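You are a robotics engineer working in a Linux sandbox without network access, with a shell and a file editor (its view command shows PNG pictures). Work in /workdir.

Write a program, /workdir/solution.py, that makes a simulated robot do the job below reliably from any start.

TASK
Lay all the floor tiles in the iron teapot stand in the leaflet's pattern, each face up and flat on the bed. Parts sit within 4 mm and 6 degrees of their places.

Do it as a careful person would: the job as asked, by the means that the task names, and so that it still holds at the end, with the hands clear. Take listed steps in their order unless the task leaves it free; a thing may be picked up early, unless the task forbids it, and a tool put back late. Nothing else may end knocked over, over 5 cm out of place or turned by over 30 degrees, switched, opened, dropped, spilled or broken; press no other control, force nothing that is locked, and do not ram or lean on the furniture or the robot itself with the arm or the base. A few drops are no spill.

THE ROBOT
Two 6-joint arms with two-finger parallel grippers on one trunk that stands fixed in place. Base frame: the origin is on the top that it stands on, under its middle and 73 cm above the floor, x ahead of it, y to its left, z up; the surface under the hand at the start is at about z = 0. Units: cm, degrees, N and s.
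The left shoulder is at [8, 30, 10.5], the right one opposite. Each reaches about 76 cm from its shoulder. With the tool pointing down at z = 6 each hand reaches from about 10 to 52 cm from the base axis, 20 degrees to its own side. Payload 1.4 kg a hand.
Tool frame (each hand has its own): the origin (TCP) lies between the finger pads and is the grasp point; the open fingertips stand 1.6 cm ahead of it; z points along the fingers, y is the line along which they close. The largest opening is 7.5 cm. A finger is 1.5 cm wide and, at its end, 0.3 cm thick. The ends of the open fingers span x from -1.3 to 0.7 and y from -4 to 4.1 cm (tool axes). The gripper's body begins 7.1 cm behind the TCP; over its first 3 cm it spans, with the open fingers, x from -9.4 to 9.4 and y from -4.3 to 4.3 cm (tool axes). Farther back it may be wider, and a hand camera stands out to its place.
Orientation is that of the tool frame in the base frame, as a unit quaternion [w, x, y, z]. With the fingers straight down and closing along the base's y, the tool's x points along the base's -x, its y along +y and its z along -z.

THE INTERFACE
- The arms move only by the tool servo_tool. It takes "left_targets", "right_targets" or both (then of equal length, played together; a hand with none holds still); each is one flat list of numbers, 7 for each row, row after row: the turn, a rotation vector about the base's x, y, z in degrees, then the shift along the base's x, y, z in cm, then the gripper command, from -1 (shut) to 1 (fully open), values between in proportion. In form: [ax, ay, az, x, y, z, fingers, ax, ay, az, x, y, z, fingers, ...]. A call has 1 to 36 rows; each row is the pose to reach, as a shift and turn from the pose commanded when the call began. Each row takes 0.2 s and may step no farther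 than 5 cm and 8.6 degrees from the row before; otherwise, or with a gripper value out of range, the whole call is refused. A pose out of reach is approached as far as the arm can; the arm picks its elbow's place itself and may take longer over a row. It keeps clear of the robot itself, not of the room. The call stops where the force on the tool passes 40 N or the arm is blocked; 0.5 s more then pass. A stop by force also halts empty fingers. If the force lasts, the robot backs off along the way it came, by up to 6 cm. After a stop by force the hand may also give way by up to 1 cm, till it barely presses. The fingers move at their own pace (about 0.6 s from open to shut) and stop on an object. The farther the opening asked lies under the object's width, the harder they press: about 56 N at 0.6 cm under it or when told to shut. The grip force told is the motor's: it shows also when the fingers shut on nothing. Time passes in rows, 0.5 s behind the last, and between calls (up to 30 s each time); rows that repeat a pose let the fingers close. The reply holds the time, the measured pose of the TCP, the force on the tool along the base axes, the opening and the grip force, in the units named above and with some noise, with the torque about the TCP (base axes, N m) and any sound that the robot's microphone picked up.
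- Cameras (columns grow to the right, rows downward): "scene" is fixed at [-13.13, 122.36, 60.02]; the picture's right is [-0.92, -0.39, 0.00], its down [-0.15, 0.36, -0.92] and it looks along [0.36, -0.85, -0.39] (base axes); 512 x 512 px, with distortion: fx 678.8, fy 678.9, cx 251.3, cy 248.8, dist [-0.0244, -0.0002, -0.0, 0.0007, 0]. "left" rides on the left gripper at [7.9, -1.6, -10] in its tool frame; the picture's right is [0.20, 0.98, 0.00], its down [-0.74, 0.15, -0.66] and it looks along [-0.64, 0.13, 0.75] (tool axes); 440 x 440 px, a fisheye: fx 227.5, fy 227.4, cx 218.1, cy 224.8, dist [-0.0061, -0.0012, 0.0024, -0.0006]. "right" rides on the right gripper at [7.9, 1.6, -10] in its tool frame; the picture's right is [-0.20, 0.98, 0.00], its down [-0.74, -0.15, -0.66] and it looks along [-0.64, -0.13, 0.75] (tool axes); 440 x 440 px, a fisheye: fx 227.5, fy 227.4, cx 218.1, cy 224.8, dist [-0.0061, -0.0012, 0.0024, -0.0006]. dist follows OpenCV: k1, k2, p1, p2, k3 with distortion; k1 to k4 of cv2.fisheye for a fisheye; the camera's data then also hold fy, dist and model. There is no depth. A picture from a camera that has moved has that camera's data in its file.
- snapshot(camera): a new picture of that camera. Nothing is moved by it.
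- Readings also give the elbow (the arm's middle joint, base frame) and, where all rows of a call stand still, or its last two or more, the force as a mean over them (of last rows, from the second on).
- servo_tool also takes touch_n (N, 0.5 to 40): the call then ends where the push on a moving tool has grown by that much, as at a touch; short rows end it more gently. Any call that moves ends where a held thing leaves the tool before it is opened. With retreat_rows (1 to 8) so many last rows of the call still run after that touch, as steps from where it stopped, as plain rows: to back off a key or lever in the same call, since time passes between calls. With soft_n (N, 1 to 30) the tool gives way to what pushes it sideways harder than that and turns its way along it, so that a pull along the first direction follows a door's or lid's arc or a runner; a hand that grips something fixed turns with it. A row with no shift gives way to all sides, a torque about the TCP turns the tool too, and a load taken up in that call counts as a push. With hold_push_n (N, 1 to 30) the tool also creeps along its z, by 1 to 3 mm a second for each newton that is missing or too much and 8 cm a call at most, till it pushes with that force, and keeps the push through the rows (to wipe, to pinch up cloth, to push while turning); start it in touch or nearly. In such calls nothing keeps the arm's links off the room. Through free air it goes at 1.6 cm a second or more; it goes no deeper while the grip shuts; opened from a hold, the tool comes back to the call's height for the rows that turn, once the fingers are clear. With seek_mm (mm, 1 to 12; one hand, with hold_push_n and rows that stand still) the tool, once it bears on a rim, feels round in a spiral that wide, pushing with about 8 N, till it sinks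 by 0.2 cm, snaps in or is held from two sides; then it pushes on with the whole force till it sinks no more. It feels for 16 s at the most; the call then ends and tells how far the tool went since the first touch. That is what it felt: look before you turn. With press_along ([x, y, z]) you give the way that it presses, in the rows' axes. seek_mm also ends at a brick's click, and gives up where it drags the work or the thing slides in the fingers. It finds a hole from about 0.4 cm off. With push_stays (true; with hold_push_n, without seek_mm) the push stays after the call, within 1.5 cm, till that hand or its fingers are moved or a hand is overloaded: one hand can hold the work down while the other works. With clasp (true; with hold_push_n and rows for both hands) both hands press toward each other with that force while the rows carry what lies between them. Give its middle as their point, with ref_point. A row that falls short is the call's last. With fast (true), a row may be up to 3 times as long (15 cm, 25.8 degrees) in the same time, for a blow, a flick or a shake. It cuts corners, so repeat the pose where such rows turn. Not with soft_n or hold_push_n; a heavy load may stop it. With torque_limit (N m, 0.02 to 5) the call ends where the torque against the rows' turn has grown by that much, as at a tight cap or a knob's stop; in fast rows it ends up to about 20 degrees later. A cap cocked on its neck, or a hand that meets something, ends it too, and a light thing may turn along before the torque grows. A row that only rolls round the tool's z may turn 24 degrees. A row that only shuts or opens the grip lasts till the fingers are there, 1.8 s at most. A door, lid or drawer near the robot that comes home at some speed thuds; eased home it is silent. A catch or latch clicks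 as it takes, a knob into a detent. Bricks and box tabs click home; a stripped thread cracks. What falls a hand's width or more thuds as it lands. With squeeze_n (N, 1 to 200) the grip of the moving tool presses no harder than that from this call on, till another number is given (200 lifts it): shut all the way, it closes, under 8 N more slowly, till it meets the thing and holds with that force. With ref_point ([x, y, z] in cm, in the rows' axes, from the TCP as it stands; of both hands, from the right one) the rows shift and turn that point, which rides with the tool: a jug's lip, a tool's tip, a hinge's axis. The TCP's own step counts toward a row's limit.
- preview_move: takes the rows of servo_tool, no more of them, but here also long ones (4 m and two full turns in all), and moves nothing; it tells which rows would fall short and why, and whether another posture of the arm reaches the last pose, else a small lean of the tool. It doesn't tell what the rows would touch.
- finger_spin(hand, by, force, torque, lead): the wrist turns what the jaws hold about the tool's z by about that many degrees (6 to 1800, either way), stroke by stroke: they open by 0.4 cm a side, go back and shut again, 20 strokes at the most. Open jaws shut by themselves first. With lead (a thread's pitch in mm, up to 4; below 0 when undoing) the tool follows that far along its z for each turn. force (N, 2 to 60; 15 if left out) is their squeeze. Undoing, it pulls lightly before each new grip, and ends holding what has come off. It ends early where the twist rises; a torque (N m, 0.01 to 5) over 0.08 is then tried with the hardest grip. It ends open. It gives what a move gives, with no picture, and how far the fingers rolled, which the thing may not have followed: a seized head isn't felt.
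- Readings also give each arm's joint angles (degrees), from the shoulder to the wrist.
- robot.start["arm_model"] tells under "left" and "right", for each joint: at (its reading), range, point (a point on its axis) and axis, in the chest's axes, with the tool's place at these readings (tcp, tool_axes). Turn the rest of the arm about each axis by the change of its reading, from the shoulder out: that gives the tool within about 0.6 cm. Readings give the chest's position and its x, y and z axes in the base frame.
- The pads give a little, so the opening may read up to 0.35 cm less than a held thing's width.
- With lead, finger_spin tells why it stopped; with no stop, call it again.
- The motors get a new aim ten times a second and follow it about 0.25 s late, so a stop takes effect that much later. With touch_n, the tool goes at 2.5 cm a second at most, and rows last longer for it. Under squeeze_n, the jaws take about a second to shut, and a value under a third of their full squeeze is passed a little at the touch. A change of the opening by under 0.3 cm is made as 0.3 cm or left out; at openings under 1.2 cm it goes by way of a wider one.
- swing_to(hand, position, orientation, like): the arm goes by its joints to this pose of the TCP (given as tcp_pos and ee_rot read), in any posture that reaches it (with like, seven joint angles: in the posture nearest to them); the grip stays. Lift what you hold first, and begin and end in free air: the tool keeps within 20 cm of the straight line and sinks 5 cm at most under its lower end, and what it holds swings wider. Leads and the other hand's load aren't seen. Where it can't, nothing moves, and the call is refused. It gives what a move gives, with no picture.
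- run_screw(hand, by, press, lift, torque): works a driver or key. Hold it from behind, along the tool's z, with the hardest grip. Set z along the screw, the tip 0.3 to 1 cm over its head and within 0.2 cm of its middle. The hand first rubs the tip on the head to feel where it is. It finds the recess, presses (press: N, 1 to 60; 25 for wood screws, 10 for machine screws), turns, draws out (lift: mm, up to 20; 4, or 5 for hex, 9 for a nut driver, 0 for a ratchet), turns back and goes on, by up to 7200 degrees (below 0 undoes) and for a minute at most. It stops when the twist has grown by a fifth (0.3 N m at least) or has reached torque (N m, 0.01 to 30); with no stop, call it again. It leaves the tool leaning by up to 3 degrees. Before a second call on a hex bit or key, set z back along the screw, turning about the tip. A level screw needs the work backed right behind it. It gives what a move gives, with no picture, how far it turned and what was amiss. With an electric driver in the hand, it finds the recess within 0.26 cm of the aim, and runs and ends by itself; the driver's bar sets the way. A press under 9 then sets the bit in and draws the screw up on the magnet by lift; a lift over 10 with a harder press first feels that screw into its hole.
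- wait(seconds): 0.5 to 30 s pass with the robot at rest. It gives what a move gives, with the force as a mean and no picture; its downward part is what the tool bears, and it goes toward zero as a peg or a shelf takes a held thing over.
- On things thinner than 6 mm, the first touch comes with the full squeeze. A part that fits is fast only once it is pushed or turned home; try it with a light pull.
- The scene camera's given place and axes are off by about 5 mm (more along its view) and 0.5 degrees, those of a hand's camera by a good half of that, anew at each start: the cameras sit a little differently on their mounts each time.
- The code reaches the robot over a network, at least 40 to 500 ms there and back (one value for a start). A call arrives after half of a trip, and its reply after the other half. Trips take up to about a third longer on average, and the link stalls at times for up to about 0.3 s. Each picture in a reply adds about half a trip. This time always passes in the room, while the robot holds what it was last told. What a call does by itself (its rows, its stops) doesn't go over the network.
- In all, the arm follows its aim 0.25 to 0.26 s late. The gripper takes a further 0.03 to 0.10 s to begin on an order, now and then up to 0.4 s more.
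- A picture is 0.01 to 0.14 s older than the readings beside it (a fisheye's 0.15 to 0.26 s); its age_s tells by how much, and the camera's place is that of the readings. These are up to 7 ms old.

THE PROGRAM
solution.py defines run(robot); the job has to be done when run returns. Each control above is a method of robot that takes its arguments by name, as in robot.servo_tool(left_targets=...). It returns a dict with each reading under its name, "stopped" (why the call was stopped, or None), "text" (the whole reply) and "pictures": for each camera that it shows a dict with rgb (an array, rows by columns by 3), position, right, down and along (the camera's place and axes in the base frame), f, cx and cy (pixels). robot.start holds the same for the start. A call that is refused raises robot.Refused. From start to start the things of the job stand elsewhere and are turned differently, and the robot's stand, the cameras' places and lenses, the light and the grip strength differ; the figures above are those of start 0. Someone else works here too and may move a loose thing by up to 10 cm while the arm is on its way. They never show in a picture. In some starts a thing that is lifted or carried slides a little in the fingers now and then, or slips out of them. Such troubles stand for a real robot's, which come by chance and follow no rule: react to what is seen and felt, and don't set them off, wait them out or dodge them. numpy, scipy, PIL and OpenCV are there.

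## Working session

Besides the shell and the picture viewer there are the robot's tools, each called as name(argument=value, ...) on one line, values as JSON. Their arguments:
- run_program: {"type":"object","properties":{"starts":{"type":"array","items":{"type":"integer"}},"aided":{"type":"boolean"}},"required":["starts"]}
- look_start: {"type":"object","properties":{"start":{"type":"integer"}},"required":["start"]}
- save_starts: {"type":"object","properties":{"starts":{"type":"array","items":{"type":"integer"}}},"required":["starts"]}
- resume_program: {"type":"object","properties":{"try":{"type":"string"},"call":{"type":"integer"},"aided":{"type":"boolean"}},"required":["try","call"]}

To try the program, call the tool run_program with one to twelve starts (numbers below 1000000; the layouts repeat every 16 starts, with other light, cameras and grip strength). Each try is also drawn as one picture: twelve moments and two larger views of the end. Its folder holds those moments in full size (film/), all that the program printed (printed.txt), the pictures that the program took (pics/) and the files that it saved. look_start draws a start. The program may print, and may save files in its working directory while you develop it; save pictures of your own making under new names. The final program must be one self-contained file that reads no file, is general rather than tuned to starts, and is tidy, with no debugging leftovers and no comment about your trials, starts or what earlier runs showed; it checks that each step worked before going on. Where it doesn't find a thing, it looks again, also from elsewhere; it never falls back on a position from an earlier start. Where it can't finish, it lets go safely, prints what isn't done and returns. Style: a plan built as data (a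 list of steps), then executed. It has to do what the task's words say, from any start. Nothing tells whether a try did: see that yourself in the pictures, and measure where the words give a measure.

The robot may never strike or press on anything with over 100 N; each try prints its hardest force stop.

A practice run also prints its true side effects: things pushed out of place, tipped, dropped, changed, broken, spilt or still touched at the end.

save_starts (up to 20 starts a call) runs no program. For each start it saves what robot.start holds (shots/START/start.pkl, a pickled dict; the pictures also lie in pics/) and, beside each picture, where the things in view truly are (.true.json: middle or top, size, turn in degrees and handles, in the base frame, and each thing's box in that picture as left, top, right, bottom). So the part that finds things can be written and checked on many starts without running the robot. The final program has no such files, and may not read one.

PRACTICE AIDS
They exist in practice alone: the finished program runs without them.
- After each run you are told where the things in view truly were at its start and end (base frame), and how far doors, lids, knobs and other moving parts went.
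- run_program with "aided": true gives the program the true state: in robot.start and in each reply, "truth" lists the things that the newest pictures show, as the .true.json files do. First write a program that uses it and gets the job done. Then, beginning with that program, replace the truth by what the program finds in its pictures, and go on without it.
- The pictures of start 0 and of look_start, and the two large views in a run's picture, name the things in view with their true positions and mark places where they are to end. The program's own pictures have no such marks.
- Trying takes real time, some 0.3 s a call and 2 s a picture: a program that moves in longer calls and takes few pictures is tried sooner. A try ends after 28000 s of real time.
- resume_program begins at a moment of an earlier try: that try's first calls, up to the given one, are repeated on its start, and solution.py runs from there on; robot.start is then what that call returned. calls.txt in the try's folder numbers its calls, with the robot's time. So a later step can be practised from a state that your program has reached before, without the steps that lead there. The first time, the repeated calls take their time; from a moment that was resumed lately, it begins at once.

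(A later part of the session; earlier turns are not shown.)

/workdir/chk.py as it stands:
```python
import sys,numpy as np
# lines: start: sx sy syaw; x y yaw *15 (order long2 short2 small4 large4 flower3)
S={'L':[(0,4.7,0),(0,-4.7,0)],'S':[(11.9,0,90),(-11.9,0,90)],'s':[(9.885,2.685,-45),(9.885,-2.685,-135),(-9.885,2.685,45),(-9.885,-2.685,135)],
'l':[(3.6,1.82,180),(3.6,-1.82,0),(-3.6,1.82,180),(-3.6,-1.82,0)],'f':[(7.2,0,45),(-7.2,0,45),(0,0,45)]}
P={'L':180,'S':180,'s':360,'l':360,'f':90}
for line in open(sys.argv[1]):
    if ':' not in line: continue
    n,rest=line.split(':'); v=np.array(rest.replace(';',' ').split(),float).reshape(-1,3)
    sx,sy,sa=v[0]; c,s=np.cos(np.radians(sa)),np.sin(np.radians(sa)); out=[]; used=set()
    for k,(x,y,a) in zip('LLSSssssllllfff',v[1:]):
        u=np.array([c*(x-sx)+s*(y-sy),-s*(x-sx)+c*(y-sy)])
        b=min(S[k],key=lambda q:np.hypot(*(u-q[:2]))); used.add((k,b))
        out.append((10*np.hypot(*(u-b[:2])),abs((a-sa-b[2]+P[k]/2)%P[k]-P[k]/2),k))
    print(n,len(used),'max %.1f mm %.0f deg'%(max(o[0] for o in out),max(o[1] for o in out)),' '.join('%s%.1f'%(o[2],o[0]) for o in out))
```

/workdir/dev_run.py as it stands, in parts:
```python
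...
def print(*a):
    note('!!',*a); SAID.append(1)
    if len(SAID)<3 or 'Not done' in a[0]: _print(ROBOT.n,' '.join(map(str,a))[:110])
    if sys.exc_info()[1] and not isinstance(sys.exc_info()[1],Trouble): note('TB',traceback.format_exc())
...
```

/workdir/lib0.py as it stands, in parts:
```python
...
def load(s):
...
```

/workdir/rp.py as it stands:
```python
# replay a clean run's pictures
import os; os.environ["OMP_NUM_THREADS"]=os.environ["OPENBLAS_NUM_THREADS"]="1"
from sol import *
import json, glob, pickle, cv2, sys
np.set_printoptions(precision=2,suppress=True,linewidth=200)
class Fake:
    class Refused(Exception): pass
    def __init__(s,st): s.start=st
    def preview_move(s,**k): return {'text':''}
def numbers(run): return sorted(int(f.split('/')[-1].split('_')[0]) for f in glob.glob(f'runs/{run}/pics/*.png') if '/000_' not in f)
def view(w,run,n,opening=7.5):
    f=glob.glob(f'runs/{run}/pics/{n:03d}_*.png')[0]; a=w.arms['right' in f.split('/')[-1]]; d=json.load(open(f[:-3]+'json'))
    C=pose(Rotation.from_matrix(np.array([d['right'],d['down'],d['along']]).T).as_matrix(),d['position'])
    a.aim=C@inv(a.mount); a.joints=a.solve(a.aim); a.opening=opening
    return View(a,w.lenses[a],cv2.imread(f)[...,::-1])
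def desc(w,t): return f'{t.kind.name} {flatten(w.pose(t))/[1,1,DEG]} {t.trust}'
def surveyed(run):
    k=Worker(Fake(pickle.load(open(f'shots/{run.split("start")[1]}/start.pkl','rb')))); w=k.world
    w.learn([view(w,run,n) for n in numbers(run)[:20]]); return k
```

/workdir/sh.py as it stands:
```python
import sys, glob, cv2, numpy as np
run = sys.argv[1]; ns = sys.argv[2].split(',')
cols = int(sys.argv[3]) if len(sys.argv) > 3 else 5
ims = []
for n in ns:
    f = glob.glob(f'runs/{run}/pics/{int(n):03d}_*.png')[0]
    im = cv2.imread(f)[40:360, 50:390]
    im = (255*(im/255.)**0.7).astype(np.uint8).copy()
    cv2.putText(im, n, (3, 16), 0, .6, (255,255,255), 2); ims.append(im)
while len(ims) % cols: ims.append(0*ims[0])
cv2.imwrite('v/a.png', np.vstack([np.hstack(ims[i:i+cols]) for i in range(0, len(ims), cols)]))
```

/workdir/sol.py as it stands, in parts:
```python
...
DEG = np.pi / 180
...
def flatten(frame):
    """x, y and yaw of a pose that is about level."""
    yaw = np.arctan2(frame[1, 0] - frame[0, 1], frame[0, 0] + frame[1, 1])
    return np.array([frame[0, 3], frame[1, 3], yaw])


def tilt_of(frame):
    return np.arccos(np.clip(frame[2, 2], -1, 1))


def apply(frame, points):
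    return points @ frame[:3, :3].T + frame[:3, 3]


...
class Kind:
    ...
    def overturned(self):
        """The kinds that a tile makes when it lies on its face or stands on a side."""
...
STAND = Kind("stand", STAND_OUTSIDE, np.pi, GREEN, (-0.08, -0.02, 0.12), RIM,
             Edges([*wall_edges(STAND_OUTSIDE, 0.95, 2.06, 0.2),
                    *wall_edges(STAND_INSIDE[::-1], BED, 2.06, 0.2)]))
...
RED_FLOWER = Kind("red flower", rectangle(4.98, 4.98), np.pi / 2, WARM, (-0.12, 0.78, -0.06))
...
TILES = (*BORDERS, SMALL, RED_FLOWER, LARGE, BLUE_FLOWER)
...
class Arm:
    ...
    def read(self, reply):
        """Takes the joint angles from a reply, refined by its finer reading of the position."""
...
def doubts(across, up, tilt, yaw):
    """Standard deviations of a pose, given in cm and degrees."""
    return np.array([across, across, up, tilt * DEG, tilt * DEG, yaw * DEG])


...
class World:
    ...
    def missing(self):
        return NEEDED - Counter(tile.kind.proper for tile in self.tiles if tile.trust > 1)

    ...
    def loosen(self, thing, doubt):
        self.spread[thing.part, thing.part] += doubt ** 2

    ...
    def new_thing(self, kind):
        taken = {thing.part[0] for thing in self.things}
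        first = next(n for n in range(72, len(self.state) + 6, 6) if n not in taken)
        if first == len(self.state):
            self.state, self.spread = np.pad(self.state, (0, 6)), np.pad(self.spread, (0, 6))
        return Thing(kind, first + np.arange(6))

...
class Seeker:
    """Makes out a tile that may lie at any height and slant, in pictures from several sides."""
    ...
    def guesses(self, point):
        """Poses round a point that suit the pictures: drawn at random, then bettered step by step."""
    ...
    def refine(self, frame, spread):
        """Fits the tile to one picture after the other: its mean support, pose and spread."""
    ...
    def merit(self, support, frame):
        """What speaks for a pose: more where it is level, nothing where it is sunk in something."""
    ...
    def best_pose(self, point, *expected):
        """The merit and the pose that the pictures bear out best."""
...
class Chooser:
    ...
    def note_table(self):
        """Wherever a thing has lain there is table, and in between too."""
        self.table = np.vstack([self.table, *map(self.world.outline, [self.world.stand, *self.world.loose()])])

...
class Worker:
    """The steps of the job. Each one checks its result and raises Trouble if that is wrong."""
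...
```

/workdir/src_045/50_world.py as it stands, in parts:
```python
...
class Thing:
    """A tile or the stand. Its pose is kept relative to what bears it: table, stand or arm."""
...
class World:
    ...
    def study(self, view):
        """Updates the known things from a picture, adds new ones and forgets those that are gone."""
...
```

View /workdir/v/a.png

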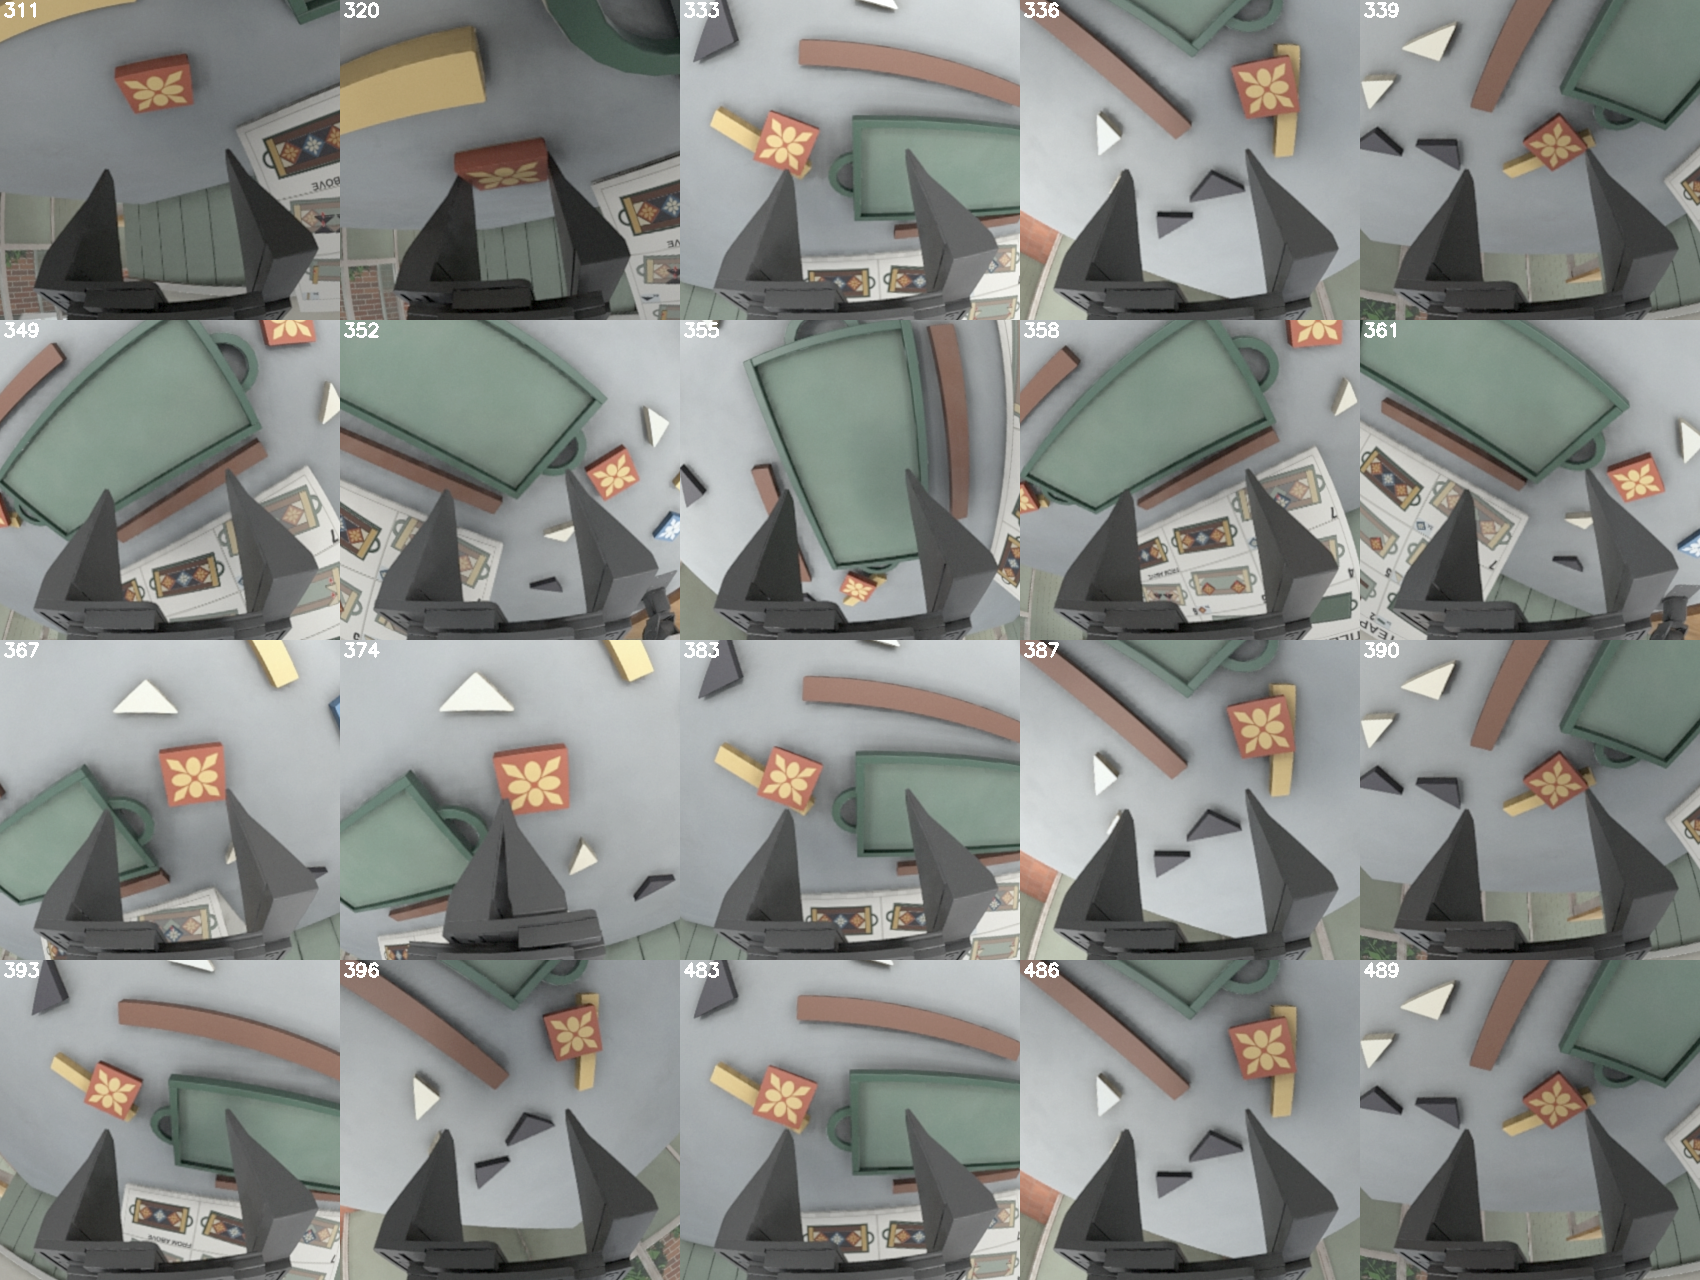

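```bash
cd /workdir; cat >> rp.py <<'E'
KINDS={k.name:k for k in (STAND,*TILES)}
def dump(k,f):
    w=k.world; ref=lambda b: w.things.index(b) if b in w.things else None
    pickle.dump(dict(state=w.state,spread=w.spread,leaflet=w.leaflet,table=k.choose.table,things=[(t.kind.name,t.part,ref(t.bearer),t.anchor,t.trust,t.nearest) for t in w.things]),open(f,'wb'))
def undump(run,f):
    k=Worker(Fake(pickle.load(open(f'shots/{run.split("start")[1]}/start.pkl','rb')))); w=k.world; d=pickle.load(open(f,'rb'))
    w.state,w.spread,w.leaflet,k.choose.table=d['state'],d['spread'],d['leaflet'],d['table']
    w.things=[Thing(KINDS[t[0]],t[1],None,t[3],t[4],None,t[5]) for t in d['things']]; w.counted=True
    for t,s in zip(w.things,d['things']): t.bearer=None if s[2] is None else w.things[s[2]]
    return k,w
E
cat > a60.py <<'E'
from rp import *
run=sys.argv[1]; last=int(sys.argv[2]); k=surveyed(run); w=k.world
for n in numbers(run)[20:]:
    if n>last: break
    v=view(w,run,n,7.5 if n<=70 else 0); w.study(v)
    if n>70 and not w.counted: w.counted=True; k.choose.note_table()
print([desc(w,t) for t in w.things]); dump(k,f'w{run[-3:]}.pkl')
E
python3 a60.py 046_start327 306 > o1.txt & python3 a60.py 046_start324 0 > o2.txt; wait; cat o1.txt o2.txt; sed -n '/def place/,$p' src/40_vision.py; sed -n '/def rates/,/def sight/p' src/50_world.py
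```

```text
['stand [ 40.56 -21.9  136.56] 25', 'red flower [24.21 -8.31 29.78] 9', 'blue flower [11.89  3.03 65.71] 8', 'short border [10.63 -9.82 54.48] 6', 'large triangle [ 31.96  13.18 152.  ] 10', 'long border [ 45.76 -12.76 141.01] 9', 'long border [ 38.14 -35.01 129.03] 23', 'small triangle [30.13  0.14 15.02] 7', 'small triangle [ 19.34 -14.08 107.86] 7', 'small triangle [ 36.72 -50.28  95.85] 19', 'large triangle [ 24.15 -34.93 -74.39] 9', 'large triangle [ 47.95 -50.15  10.75] 29', 'large triangle [ 41.58 -56.31  44.05] 17', 'small triangle [  37.61  -43.05 -103.53] 1', 'short border [ 54.68 -40.7   94.79] 2', 'red flower [ 63.04 -33.77  11.58] 17']
['stand [ 39.64 -20.78 135.53] 20', 'short border [23.61 10.7  11.02] 9', 'small triangle [  21.39   -0.39 -155.29] 8', 'blue flower [ 8.54  3.24 57.7 ] 7', 'red flower [35.49  9.11 25.51] 7', 'long border [ 48.83 -15.13 139.65] 9', 'red flower [ 38.02 -37.22  76.86] 7', 'large triangle [  6.76 -10.47  21.03] 4', 'large triangle [  13.12  -22.88 -152.38] 5', 'long border [ 35.84 -48.78 151.74] 7', 'small triangle [  20.11  -27.19 -172.37] 4', 'small triangle [ 32.35 -30.75  88.24] 8', 'large triangle [ 73.69 -31.66 -27.27] 3', 'short border [ 57.72 -40.8  100.93] 3', 'large triangle [ 51.99 -51.45  12.24] 4', 'small triangle [ 46.52 -46.43 -69.62] 3', 'large triangle [ 32.14 -24.93 153.1 ] 1']
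    def place(self, camera, mount, leaflet):
        """Sets the camera's pose, masks the arm and the leaflet, and sorts the pixels by colour."""
        self.camera, self.clear = camera, self.lens.clear.copy()
        for side, cut in product((1, -1), range(3)):
            corners = finger_cuts(self.opening, side)[cut:cut + 2].reshape(-1, 3)
            paint(self.clear, self.lens.project(apply(inv(mount), corners)), 0, 4)
        shoulder, *_, hand = self.arm.links(self.joints)
        self.mask(UPPER_ARM_SHELL, inv(shoulder) @ hand @ mount, 30)
        if leaflet is not None:
            self.mask(faces(LEAFLET), inv(leaflet) @ camera, 100)
        red, green, blue = np.moveaxis(np.log(blur(self.rgb, 0.8) + 8), 2, 0)
        tone = np.dstack([(red + green + blue) / 3, red - blue, green - (red + blue) / 2])
        self.tone = tone - self.table_tone(tone)
        bright, warm, green = np.moveaxis(self.tone, 2, 0)
        blue = cv2.morphologyEx(self.clear * (warm < -0.16), cv2.MORPH_CLOSE, np.ones((9, 9)))
        self.colours = np.select(
            [ndimage.binary_fill_holes(blue), warm > 0.24, (green > 0.06) & (bright < 0.15),
             bright > 0.11, bright < -0.42, abs(warm) < 0.12],
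            [BLUE, WARM, GREEN, LIGHT, DARK, TABLE], OTHER).astype(np.uint8)

    def mask(self, solid, eye, depth):
        ahead = apply(eye, depth * self.lens.rays.reshape(-1, 3))
        self.clear[hides(solid, eye[:3, 3], ahead, 0).reshape(self.clear.shape)] = 0

    def table_tone(self, tone):
        """The tone that the bare table has, or would have, at each pixel."""
        coarse, rays = blur(tone, 1.5)[::4, ::4], self.lens.rays[::4, ::4]
        down = np.maximum(-rays @ self.camera[2, :3], 0.01)
        rough = cv2.morphologyEx(coarse, cv2.MORPH_GRADIENT, np.ones((3, 3))).max(2)
        grey = (self.clear[::4, ::4] > 0) & (abs(coarse[..., 1:]) < [0.45, 0.075]).all(2)
        calm = grey & (rough < 0.07) & (self.camera[2, 3] / down < 80) & (coarse[..., 0] > 4.2)
        areas = (4 / self.lens.focal[0] * self.camera[2, 3]) ** 2 / down ** 3
        patches, count = ndimage.label(calm)
        wide = [patches == n for n in range(1, count + 1) if areas[patches == n].sum() > 50]
        tones = np.array([np.median(coarse[patch], axis=0) for patch in wide]).reshape(-1, 3)
        merits = [np.log(patch.sum()) - 30 * abs(green) - 4 * abs(warm)
                  for patch, (_, warm, green) in zip(wide, tones)]
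        if not wide:
            return np.median(coarse[grey], axis=0)
        main = tones[np.argmax(merits)]
        bare = np.any(np.array(wide)[(abs(tones - main) < [0.3, 0.1, 0.04]).all(1)], axis=0)
        sums = np.dstack([coarse - main, np.ones(bare.shape)]) * bare[..., None]
        sums = blur(sums, 3) + 0.03 * blur(sums, 15)
        return main + cv2.resize(sums[..., :3] / (sums[..., 3:] + 1e-6), tone.shape[1::-1])

    def coloured(self, kind):
        """The pixels that have a kind's colour. The tiles' backs look like cream in the shade."""
        tone = blur(self.tone, 1)
        beige = (abs(tone - BACK_TONE) < [0.5, 0.065, 0.04]).all(2) & (tone @ [-0.15, 1, 0] > 0.17)
        dull = kind.colour == BEIGE or (kind.colour == LIGHT and kind.height > THICK)
        return np.uint8(np.where(beige, dull, self.colours == kind.colour))

    def pixels(self, points):
        return self.lens.project(apply(inv(self.camera), points))

    def shows(self, points, blockers=()):
        """Which of the points, given before the camera, are in sight."""
        seen = sample(self.clear, self.lens.project(points)) > 0
        for frame, solid, margin in blockers:
            seen &= ~hides(solid, inv(frame)[:3, 3], apply(inv(frame), points), margin)
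        return seen

    def trace(self, edges, frame, blockers):
        """The edge points in sight: index, pixel, outward normal and its rate with the pose."""
        eye = unit(inv(frame)[:3, 3] - edges.points)
        facing = np.maximum((eye * edges.first).sum(1), (eye * edges.second).sum(1)) > 0.03
        index = np.flatnonzero(facing & self.shows(apply(frame, edges.points), blockers))
        points = edges.points[index]
        pixels = self.lens.project(apply(frame, points))
        ahead = self.lens.project(apply(frame, points + 0.01 * edges.along[index]))
        normals = unit(ahead - pixels) @ [[0, 1], [-1, 0]]
        rates = slope(lambda six: (self.lens.project(apply(frame @ twist(six), points))
                                   * normals).sum(1), 6)
        return index, pixels, normals, rates

    def contrast(self, pixels, normals, reach, own):
        """The change of colour across each edge point, and whether the thing's own colour ends there."""
        steps = np.arange(-reach - 1.5, reach + 0.6, 0.5)
        across = pixels[:, None] + steps[:, None] * normals[:, None]
        aside = normals[:, None] @ [[0, 1], [-1, 0]]
        colours = sum(sample(self.rgb, across + n * aside, cv2.INTER_CUBIC) for n in (-1, 0, 1)) / 3
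        change = norm(colours[:, 4:] - colours[:, 2:-2], axis=2)
        away = np.nan_to_num(norm(colours - own[:, None], axis=2))
        ends = np.where(away[:, 4:] < away[:, 2:-2], 0.1, 1) / (1 + (away[:, :-4] / (12 + 0.1 * change)) ** 2)
        return steps[3:-1], change, np.maximum(ends, 0.1)

    def doubt(self, edges, frame, spread):
        """By how many pixels the edges may well be off."""
        rates = self.trace(edges, frame, ())[3]
        return np.sqrt(((rates @ spread) * rates).sum(1).max(initial=0))

    def narrowed(self, edges, frame, spread):
        """What is left of a pose's spread once its edges are known to within a pixel or two."""
        rates = self.trace(edges, frame, ())[3]
        return inv(inv(spread) + rates.T @ rates / (2 * len(rates) + 1))

    def search(self, edges, frame, spread, doubt, blockers, own):
        """Finds the edges from afar, by drawing poses from an ever narrower cloud."""
        index, pixels, normals, rates = self.trace(edges, frame, blockers)
        if doubt < 1 or len(index) < 10:
            return np.zeros(6)
        steps, change, ends = self.contrast(pixels, normals, int(3 * doubt + 2), own(frame, index))
        sharp = change - ndimage.grey_opening(change, size=(1, 11))
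        merit = sharp / (sharp + 7) * (ends if doubt < 4 else 1)
        random, mean, cloud = np.random.default_rng(0), np.zeros(6), spread
        for width in np.geomspace(doubt + 1, 1, 11):
            smooth = ndimage.gaussian_filter1d(merit, width, axis=1)
            tries = random.multivariate_normal(mean, cloud, 800, method="cholesky")
            bins = np.clip(np.rint(2 * (tries @ rates.T - steps[0])).astype(int), 0, len(steps) - 1)
            scores = (smooth[np.arange(len(index)), bins].sum(1)
                      - 0.2 * ((tries @ inv(spread)) * tries).sum(1))
            best = tries[np.argsort(-scores)[:50]]
            mean, cloud = best.mean(0), (best - mean).T @ (best - mean) / 42
        return mean

    def fit(self, edges, start, spread, blockers=(), inset=None, faintest=1):
        """Fits a thing's edges to the picture. Its own colour shows at the inset points."""
        def own(frame, index):
            if inset is None:
                return np.full((len(index), 3), np.nan)
            colours = sample(self.rgb, self.lens.project(apply(frame, inset[index])))
            return np.where(edges.weight[index, None] == 1, colours, np.nan)

        doubt = self.doubt(edges, start, spread)
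        if doubt > 40:
            return None
        moved = self.search(edges, start, spread, doubt, blockers, own)
        moved += self.search(edges, start @ twist(moved), spread / 9, doubt / 3, blockers, own)
        for width in (2.0, 1.4, 1.2):
            frame = start @ twist(moved)
            index, pixels, normals, rates = self.trace(edges, frame, blockers)
            if len(index) < 10:
                return None
            offsets, strength, ends = nearest_peaks(*self.contrast(pixels, normals, 4, own(frame, index)), width)
            line = edges.line[index]
            crowd = np.bincount(line, minlength=1)[line]
            worth = edges.weight[index] * ends * strength / (strength + 10) * np.minimum(3 / crowd, 0.5)
            step = np.zeros(6)
            for _ in range(6):
                misfit = offsets - rates @ step
                weighted = rates.T * worth / (PIXEL_NOISE * (1 + (misfit / (0.6 * width)) ** 2)) ** 2
                step = solve(weighted @ rates + inv(spread), weighted @ offsets - solve(spread, moved))
            moved = moved + step
        columns = edges.column[index]
        found = columns[(abs(misfit) < 1) & (strength > 1.5 * self.grain + faintest)]
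        support = np.average(np.isin(columns, found),
                             weights=np.minimum(crowd ** -0.5, 0.35) / np.bincount(columns)[columns])
        return Sighting(frame, weighted @ rates, weighted @ offsets, support, doubt)

    def patches(self, kind, part, least):
        """The patches in a part of the picture that have a kind's colour and roughly its size."""
        eye, rays = self.camera[:3, 3], self.lens.rays @ self.camera[:3, :3].T
        down = np.maximum(-rays[..., 2], 0.01)
        areas = ((eye[2] - THICK) / self.lens.focal[0]) ** 2 / down ** 3
        right = (self.colours == kind.colour) & (part > 0) & (eye[2] / down < 85) & (down > 0.33)
        ground = eye[:2] + rays[right, :2] * eye[2] / down[right, None]
        right[right] = np.min([outside(faces(foot), ground) for foot in FEET], axis=0) > 0.1
        labels, count = ndimage.label(ndimage.binary_opening(right))
        sizes = ndimage.sum(areas, labels, np.arange(count) + 1) / ConvexHull(kind.outline).volume
        return [labels == n + 1 for n in np.flatnonzero((least < sizes) & (sizes < 5))]

    def match(self, kind, votes):
        """The pose on the table in which a thing of this kind covers the pixels that vote for it most."""
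        eye, height = self.camera[:3, 3], kind.height
        rays = self.lens.rays[votes == 1] @ self.camera[:3, :3].T
        middle = eye[:2] + np.median(rays[:, :2] / rays[:, 2:], axis=0) * (height - eye[2])
        cell = kind.radius / 24
        grid = middle + cell * np.mgrid[-64:65, -64:65].T
        votes = sample(np.float32(votes),
                       self.pixels(np.dstack([grid, np.full((129, 129), height)])), cv2.INTER_LINEAR)
        foot = (eye[:2] - middle) * height / eye[2] / cell
        found = []
        for yaw in np.linspace(0, kind.period, 36, endpoint=False):
            face, whole = np.zeros((2, 89, 89), np.float32)
            for outline in (kind.outline, HANDLES) if kind is STAND else (kind.outline,):
                top = outline @ level(0, 0, yaw)[:2, :2].T / cell + 44
                paint(face, top, 1)
                paint(whole, np.vstack([top, top + foot]), 1)
            scores = (cv2.matchTemplate(votes.clip(0), whole + 0.3 * face, cv2.TM_CCORR)
                      + cv2.matchTemplate(votes.clip(None, 0), face + 0.3 * whole, cv2.TM_CCORR))
            _, score, _, (column, row) = cv2.minMaxLoc(scores)
            found.append((score, *grid[row + 44, column + 44], yaw))
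        return level(*max(found)[1:])


def nearest_peaks(steps, change, favour, width):
    """For each row, the place, height and favour of a strong peak near its middle."""
    inner, rows = change[:, 1:-1], np.arange(len(change))
    peaks = (inner >= change[:, :-2]) & (inner > change[:, 2:]) & (inner > 3)
    merit = change / (change + 10) * favour * np.exp(-0.5 * (steps / width) ** 2)
    best = (peaks * merit[:, 1:-1]).argmax(1)
    before, peak, after = (change[rows, best + n] * peaks[rows, best] for n in range(3))
    place = steps[best + 1] + 0.25 * (after - before) / (2 * peak - before - after + 1e-6)
    return place, peak, favour[rows, best + 1]

    def rates(self, predict, parts, frame):
        """How a predicted pose, seen from the frame, changes with the filter's numbers."""
        index, rates = np.unique(np.concatenate(parts)), np.zeros((6, len(self.state)))

        def moved(part):
            return untwist(inv(frame) @ predict(np.bincount(index, part, len(self.state))))
        rates[:, index] = slope(moved, len(index))
        return rates

    def spread_of(self, rates):
        return rates @ self.spread @ rates.T + np.diag(MODEL_DOUBT ** 2)

    def weigh(self, seen, predicted, spread):
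        """The step that a sighting asks for and the certainty that it adds; None if it can't be."""
        miss = untwist(inv(seen.pose) @ predicted)
        curvature, pull = self.belief * seen.curvature, self.belief * seen.pull
        gain = inv(np.eye(6) + curvature @ spread)
        step = gain @ (pull - curvature @ miss)
        left = miss + spread @ step
        surprise = step @ spread @ step + left @ curvature @ left - 2 * pull @ left
        return (step, gain @ curvature) if surprise < 30 else None

    def update(self, rates, step, certainty):
        reach = self.spread @ rates.T
        self.state += reach @ step
        self.spread -= reach @ certainty @ reach.T
        self.spread = (self.spread + self.spread.T) / 2

    def blockers(self, view, thing, place=None):
        """The solids that may hide part of a thing, posed before the camera."""
        found, place = [], self.pose(thing) if place is None else place
        for other in self.things:
            frame = self.pose(other)
            if other is not thing and (other.bearer is view.arm or apart(frame, place)
                                       < thing.kind.radius + other.kind.radius + 4):
                solids = RIM_SOLIDS if other.kind is STAND else [other.kind.solid]
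                margin = 0.2 if other.bearer is view.arm else -0.02
                found += [(inv(view.camera) @ frame, solid, margin) for solid in solids]
        return found

    def sight(self, view, thing, start=None):
```

```bash
cd /workdir && cat > a63.py <<'E'
from rp import *
run='046_start327'
def setup(g):
    k,w=undump(run,'w327.pkl'); w.things.pop()
    for t in w.things: t.trust=max(t.trust,5)
    w.loosen(w.things[-1],doubts(.3,0,0,1))
    V=[view(w,run,int(n)) for n in g.split(',')]
    for v in V: w.study(v); print([t.kind.name[:7] for t in w.things if t.seen_in is v])
    print(w.missing(),[desc(w,t) for t in w.things[-2:]]); return k,w,V
if __name__=='__main__':
  for g in sys.argv[1:]:
    k,w,V=setup(g)
    for way in (RED_FLOWER,*RED_FLOWER.overturned()):
        s=Seeker(w,w.new_thing(way),V); P=np.array([50,-38,1.2])
        if way is RED_FLOWER:
            for guess in s.guesses(P):
                sup,F,_=s.refine(*s.refine(*guess)[1:]); print('   guess',flatten(guess[0])/[1,1,DEG],'%.1f t%.0f'%(guess[0][2,3],tilt_of(guess[0])/DEG),'->',flatten(F)/[1,1,DEG],'%.1f t%.0f sup %.2f merit %.2f'%(F[2,3],tilt_of(F)/DEG,sup,s.merit(sup,F)))
        m,F=s.best_pose(P)
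        print(g[:3],way.name,'%.2f'%m,flatten(F)/[1,1,DEG],'z %.2f low %.2f tilt %.0f'%(F[2,3],apply(F,way.corners)[:,2].min(),tilt_of(F)/DEG),F[2,:3],flush=True)
E
(python3 a63.py 333,336,339,342,345 > o1.txt &  python3 a63.py 483,486,489,492,495 > o2.txt; wait); cat o1.txt o2.txt
```

```text
['stand', 'large t', 'long bo', 'long bo', 'small t', 'large t', 'small t', 'short b']
['long bo', 'large t', 'large t', 'large t', 'small t']
['stand', 'long bo', 'small t', 'large t', 'large t', 'small t', 'short b']
['stand', 'long bo', 'long bo', 'small t', 'large t', 'small t', 'short b']
['long bo', 'large t', 'large t', 'small t']
Counter({Kind(name='red flower', outline=array([[-2.49, -2.49],
       [ 2.49, -2.49],
       [ 2.49,  2.49],
       [-2.49,  2.49]]), period=1.5707963267948966, colour=2, tone=(-0.12, 0.78, -0.06), height=1.2, edges=<sol.Edges object at 0x7fc28cd23410>, roof=(1, 1, 1), proper=...): 1}) ['small triangle [  37.59  -43.04 -103.51] 10', 'short border [ 54.72 -40.73  95.35] 8']
   guess [ 51.2  -39.79  97.87] -1.1 t39 -> [ 51.34 -39.91  98.32] -0.9 t35 sup 0.68 merit 0.00
   guess [ 51.46 -39.76  95.03] -1.5 t35 -> [ 51.63 -39.88  99.44] -1.0 t32 sup 0.69 merit 0.00
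   guess [ 51.72 -39.86  94.6 ] -2.0 t34 -> [ 51.78 -39.87  99.86] -1.4 t27 sup 0.64 merit 0.00
   guess [ 51.5  -39.74   9.85] -1.7 t34 -> [ 51.65 -39.89   9.68] -1.0 t32 sup 0.69 merit 0.00
   guess [ 51.72 -39.8    7.42] -1.7 t31 -> [ 51.85 -39.86   9.85] -1.4 t26 sup 0.64 merit 0.00
   guess [ 51.72 -39.7   12.38] -1.8 t30 -> [ 51.67 -39.79  15.99] -1.5 t30 sup 0.58 merit 0.00
   guess [ 51.63 -39.7   10.98] -1.5 t30 -> [ 51.83 -39.79  10.67] -1.4 t26 sup 0.62 merit 0.00
   guess [ 51.51 -39.3   12.07] -1.2 t29 -> [ 51.66 -39.69   5.77] -0.8 t22 sup 0.57 merit 0.00
333 red flower 0.00 [ 51.34 -39.91  98.32] z -0.92 low -2.73 tilt 35 [-0.18  0.54  0.82]
333 red flower on its face 0.00 [ 55.72 -43.82  69.05] z 0.04 low -1.96 tilt 38 [-0.27  0.55  0.79]
333 red flower on its edge 0.61 [ 51.34 -39.6  -77.17] z 0.07 low 0.07 tilt 0 [-0. -0.  1.]
['stand', 'large t', 'long bo', 'long bo', 'small t', 'large t', 'small t', 'short b']
['long bo', 'large t', 'large t', 'large t', 'small t']
['stand', 'long bo', 'small t', 'large t', 'large t', 'small t', 'short b']
['stand', 'long bo', 'long bo', 'small t', 'large t', 'small t', 'short b']
['long bo', 'large t', 'large t', 'small t']
Counter({Kind(name='red flower', outline=array([[-2.49, -2.49],
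       [ 2.49, -2.49],
       [ 2.49,  2.49],
       [-2.49,  2.49]]), period=1.5707963267948966, colour=2, tone=(-0.12, 0.78, -0.06), height=1.2, edges=<sol.Edges object at 0x7ff2a8d1b410>, roof=(1, 1, 1), proper=...): 1}) ['small triangle [  37.59  -43.04 -103.5 ] 10', 'short border [ 54.71 -40.71  95.36] 8']
   guess [ 51.57 -39.76  95.49] -1.7 t34 -> [ 51.79 -39.91 100.75] -1.4 t27 sup 0.65 merit 0.00
   guess [ 51.41 -39.82  98.27] -1.1 t34 -> [ 51.64 -39.88  99.29] -1.0 t31 sup 0.69 merit 0.00
   guess [ 51.46 -39.81   5.71] -1.2 t34 -> [ 51.6  -39.89   9.38] -1.0 t32 sup 0.69 merit 0.00
   guess [ 51.71 -39.81  11.06] -1.6 t32 -> [ 51.88 -39.91  10.64] -1.4 t26 sup 0.62 merit 0.00
   guess [ 52.17 -39.7   11.69] -2.4 t32 -> [ 52.31 -39.58  14.43] -2.3 t28 sup 0.70 merit 0.00
   guess [ 51.51 -39.55  12.68] -1.3 t31 -> [ 51.74 -39.8   10.09] -0.9 t28 sup 0.67 merit 0.00
   guess [ 51.84 -39.74   9.14] -1.7 t28 -> [ 51.88 -39.91  10.65] -1.4 t26 sup 0.66 merit 0.00
   guess [ 51.51 -39.5   11.49] -1.5 t32 -> [ 51.7  -39.55  14.51] -1.1 t28 sup 0.58 merit 0.00
483 red flower 0.00 [ 51.79 -39.91 100.75] z -1.42 low -2.89 tilt 27 [-0.16  0.43  0.89]
483 red flower on its face 0.00 [ 55.63 -43.88  66.51] z 0.11 low -1.94 tilt 38 [-0.28  0.55  0.79]
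483 red flower on its edge 0.65 [ 51.07 -39.54 -70.58] z 0.02 low 0.01 tilt 0 [-0.01 -0.    1.  ]
```

```bash
cd /workdir && ls e0*.txt; cat > a64.py <<'E'
import sys,numpy as np
exec(open('chk.py').read().split('for line')[0])
np.set_printoptions(precision=1,suppress=True,linewidth=200)
A={}
for f in sys.argv[1:]:
  for line in open(f):
    if ':' not in line: continue
    n,rest=line.split(':'); v=np.array(rest.replace(';',' ').split(),float).reshape(-1,3)
    sx,sy,sa=v[0]; c,s=np.cos(np.radians(sa)),np.sin(np.radians(sa)); E=[];B=[]
    for k,(x,y,a) in zip('LLSSssssllllfff',v[1:]):
        u=np.array([c*(x-sx)+s*(y-sy),-s*(x-sx)+c*(y-sy)]); b=np.array(min(S[k],key=lambda q:np.hypot(*(u-q[:2])))[:2]); E.append(u-b); B.append(b)
    E=10*np.array(E); B=np.array(B); T=B[:,::-1]*[-1,1]; E-=T*(T*E).sum()/(T*T).sum()
    for k,e,b in zip('LLSSssssllllfff',E,B): A.setdefault(k,[]).append((e-E.mean(0))*np.where(b==0,1,np.sign(b)))
    print(n,int(n)%16,'mean uv',E.mean(0),'max %.1f'%np.hypot(*E.T).max(),'LLSSssssllllfff'[np.hypot(*E.T).argmax()],'max rel %.1f'%np.hypot(*(E-E.mean(0)).T).max())
for k,e in A.items(): print(k,'outward mean',np.mean(e,0),'sd',np.std(e,0))
E
python3 a64.py e04*.txt; ls runs/046_start324/pics/*.png | sed 's/.*\///' | sort -n | tr '\n' ' ' | sed 's/_left.png/L/g; s/_right.png/R/g' | tail -c 400
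```

```text
e040.txt
e041.txt
e046.txt
236 12 mean uv [0.1 0.3] max 2.6 l max rel 2.5
230 6 mean uv [ 0.3 -0.1] max 2.7 l max rel 2.4
226 2 mean uv [-0.1 -0.5] max 2.5 l max rel 2.6
233 9 mean uv [-0.2  0.2] max 3.7 s max rel 3.4
232 8 mean uv [-0.4  0.2] max 2.4 s max rel 2.7
228 4 mean uv [-0.1 -0.2] max 2.7 l max rel 2.7
237 13 mean uv [-0.1 -0.1] max 2.7 s max rel 2.9
229 5 mean uv [-0.5 -0.1] max 2.6 s max rel 2.2
227 3 mean uv [ 0.1 -0.4] max 2.5 s max rel 2.7
231 7 mean uv [-0.4  0.4] max 3.1 s max rel 2.5
234 10 mean uv [ 0.1 -0.5] max 2.3 s max rel 2.4
224 0 mean uv [-0.2 -0.5] max 2.7 l max rel 2.4
241 1 mean uv [ 0.1 -0.5] max 2.3 l max rel 2.1
235 11 mean uv [ 0.2 -0.2] max 2.1 l max rel 2.1
238 14 mean uv [-0.5 -0.6] max 2.8 l max rel 2.7
239 15 mean uv [-0.1 -0.1] max 2.1 l max rel 1.9
242 2 mean uv [ 0.  -0.8] max 2.6 l max rel 2.8
252 12 mean uv [0.3 0.1] max 2.4 l max rel 2.2
249 9 mean uv [-0.2  0.3] max 2.4 s max rel 2.1
243 3 mean uv [-0.1 -0.6] max 2.4 l max rel 2.0
246 6 mean uv [0.2 0.1] max 2.1 l max rel 2.1
244 4 mean uv [-0.4 -0.5] max 2.9 s max rel 2.9
250 10 mean uv [-0.3 -0.3] max 2.1 s max rel 2.6
320 0 mean uv [ 0.1 -0.1] max 2.2 s max rel 2.0
321 1 mean uv [ 0.1 -0.4] max 2.6 l max rel 2.2
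322 2 mean uv [ 0.1 -0.9] max 2.4 s max rel 2.9
323 3 mean uv [-0.3 -0.6] max 2.4 s max rel 3.0
324 4 mean uv [-2.2 -0.9] max 4.7 l max rel 2.3
325 5 mean uv [-0.5 -0.2] max 2.4 s max rel 2.1
326 6 mean uv [0.3 0.3] max 2.5 s max rel 2.3
328 8 mean uv [-0.3  0.1] max 2.7 l max rel 2.5
329 9 mean uv [-0.5  0.5] max 2.8 s max rel 2.2
330 10 mean uv [ 0.1 -0.4] max 2.2 s max rel 2.3
332 12 mean uv [0.1 0.2] max 2.9 l max rel 2.6
L outward mean [0.1 1. ] sd [0.6 0.3]
S outward mean [ 0.9 -0.2] sd [0.5 0.5]
s outward mean [0.9 0.8] sd [0.8 0.8]
l outward mean [0.5 1.1] sd [0.7 0.8]
f outward mean [ 0.3 -0.3] sd [0.7 0.6]
797R 802R 812R 817R 822R 825R 828R 831R 834R 841R 846R 852R 858R 862R 869R 874R 880L 889L 894L 904L 910R 917R 922R 926R 929R 934R 938R 943R 948R 952R 955R 958R 970R 977R 982R 987R 991R 997R 1002R 1005R 1009R 1013R 1030R 1034R 1053R 1057R 1078R 1082R 1102R 1106R 1124R 1127R 1130R 1134R 1152R 1156R 1177R 1181R 1201R 1205R 1228R 1232R 1250R 1254R 1275R 1279R 1299R 1302R 1305R 1309R 1331R 1335R 1356R 
```

```bash
cd /workdir && ls runs/046_start324/pics/*.png | sed 's/.*\///' | sort -n | tr '\n' ' ' | sed 's/_left.png/L/g; s/_right.png/R/g' | cut -c120-; python3 sh.py 046_start324 834,862,874,904,922,938,952,958,987,1002,1005,1009,1013,1030,1034,1053,1057,1082,1106,1134,1156,1181,1205,1232,1356
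```

```text
060R 066R 070R 080R 086R 098R 101R 112R 118R 129R 135R 149R 153R 158R 161R 164R 167R 171R 174R 177R 185R 197R 202R 215R 219R 230R 235R 246R 249R 256R 261R 265R 270R 279R 285R 288R 295R 301R 306R 310R 319R 324R 328R 337R 342R 347R 351R 359R 364R 367R 377R 382R 388R 393R 400R 405R 410R 414R 422R 427R 434R 437R 442R 448R 454R 457R 469R 474R 478R 482R 488R 494R 496R 501R 504R 510R 516R 522R 526R 530R 535R 538R 547R 552R 561R 564R 574R 578R 584R 587R 600R 603R 611R 616R 622R 626R 634R 639R 645L 654L 659L 669L 674R 682R 687R 691R 696R 706R 712R 715R 718R 721R 734R 741R 747R 752R 757R 762R 767R 770R 773R 776R 779R 787R 792R 797R 802R 812R 817R 822R 825R 828R 831R 834R 841R 846R 852R 858R 862R 869R 874R 880L 889L 894L 904L 910R 917R 922R 926R 929R 934R 938R 943R 948R 952R 955R 958R 970R 977R 982R 987R 991R 997R 1002R 1005R 1009R 1013R 1030R 1034R 1053R 1057R 1078R 1082R 1102R 1106R 1124R 1127R 1130R 1134R 1152R 1156R 1177R 1181R 1201R 1205R 1228R 1232R 1250R 1254R 1275R 1279R 1299R 1302R 1305R 1309R 1331R 1335R 1356R 
```

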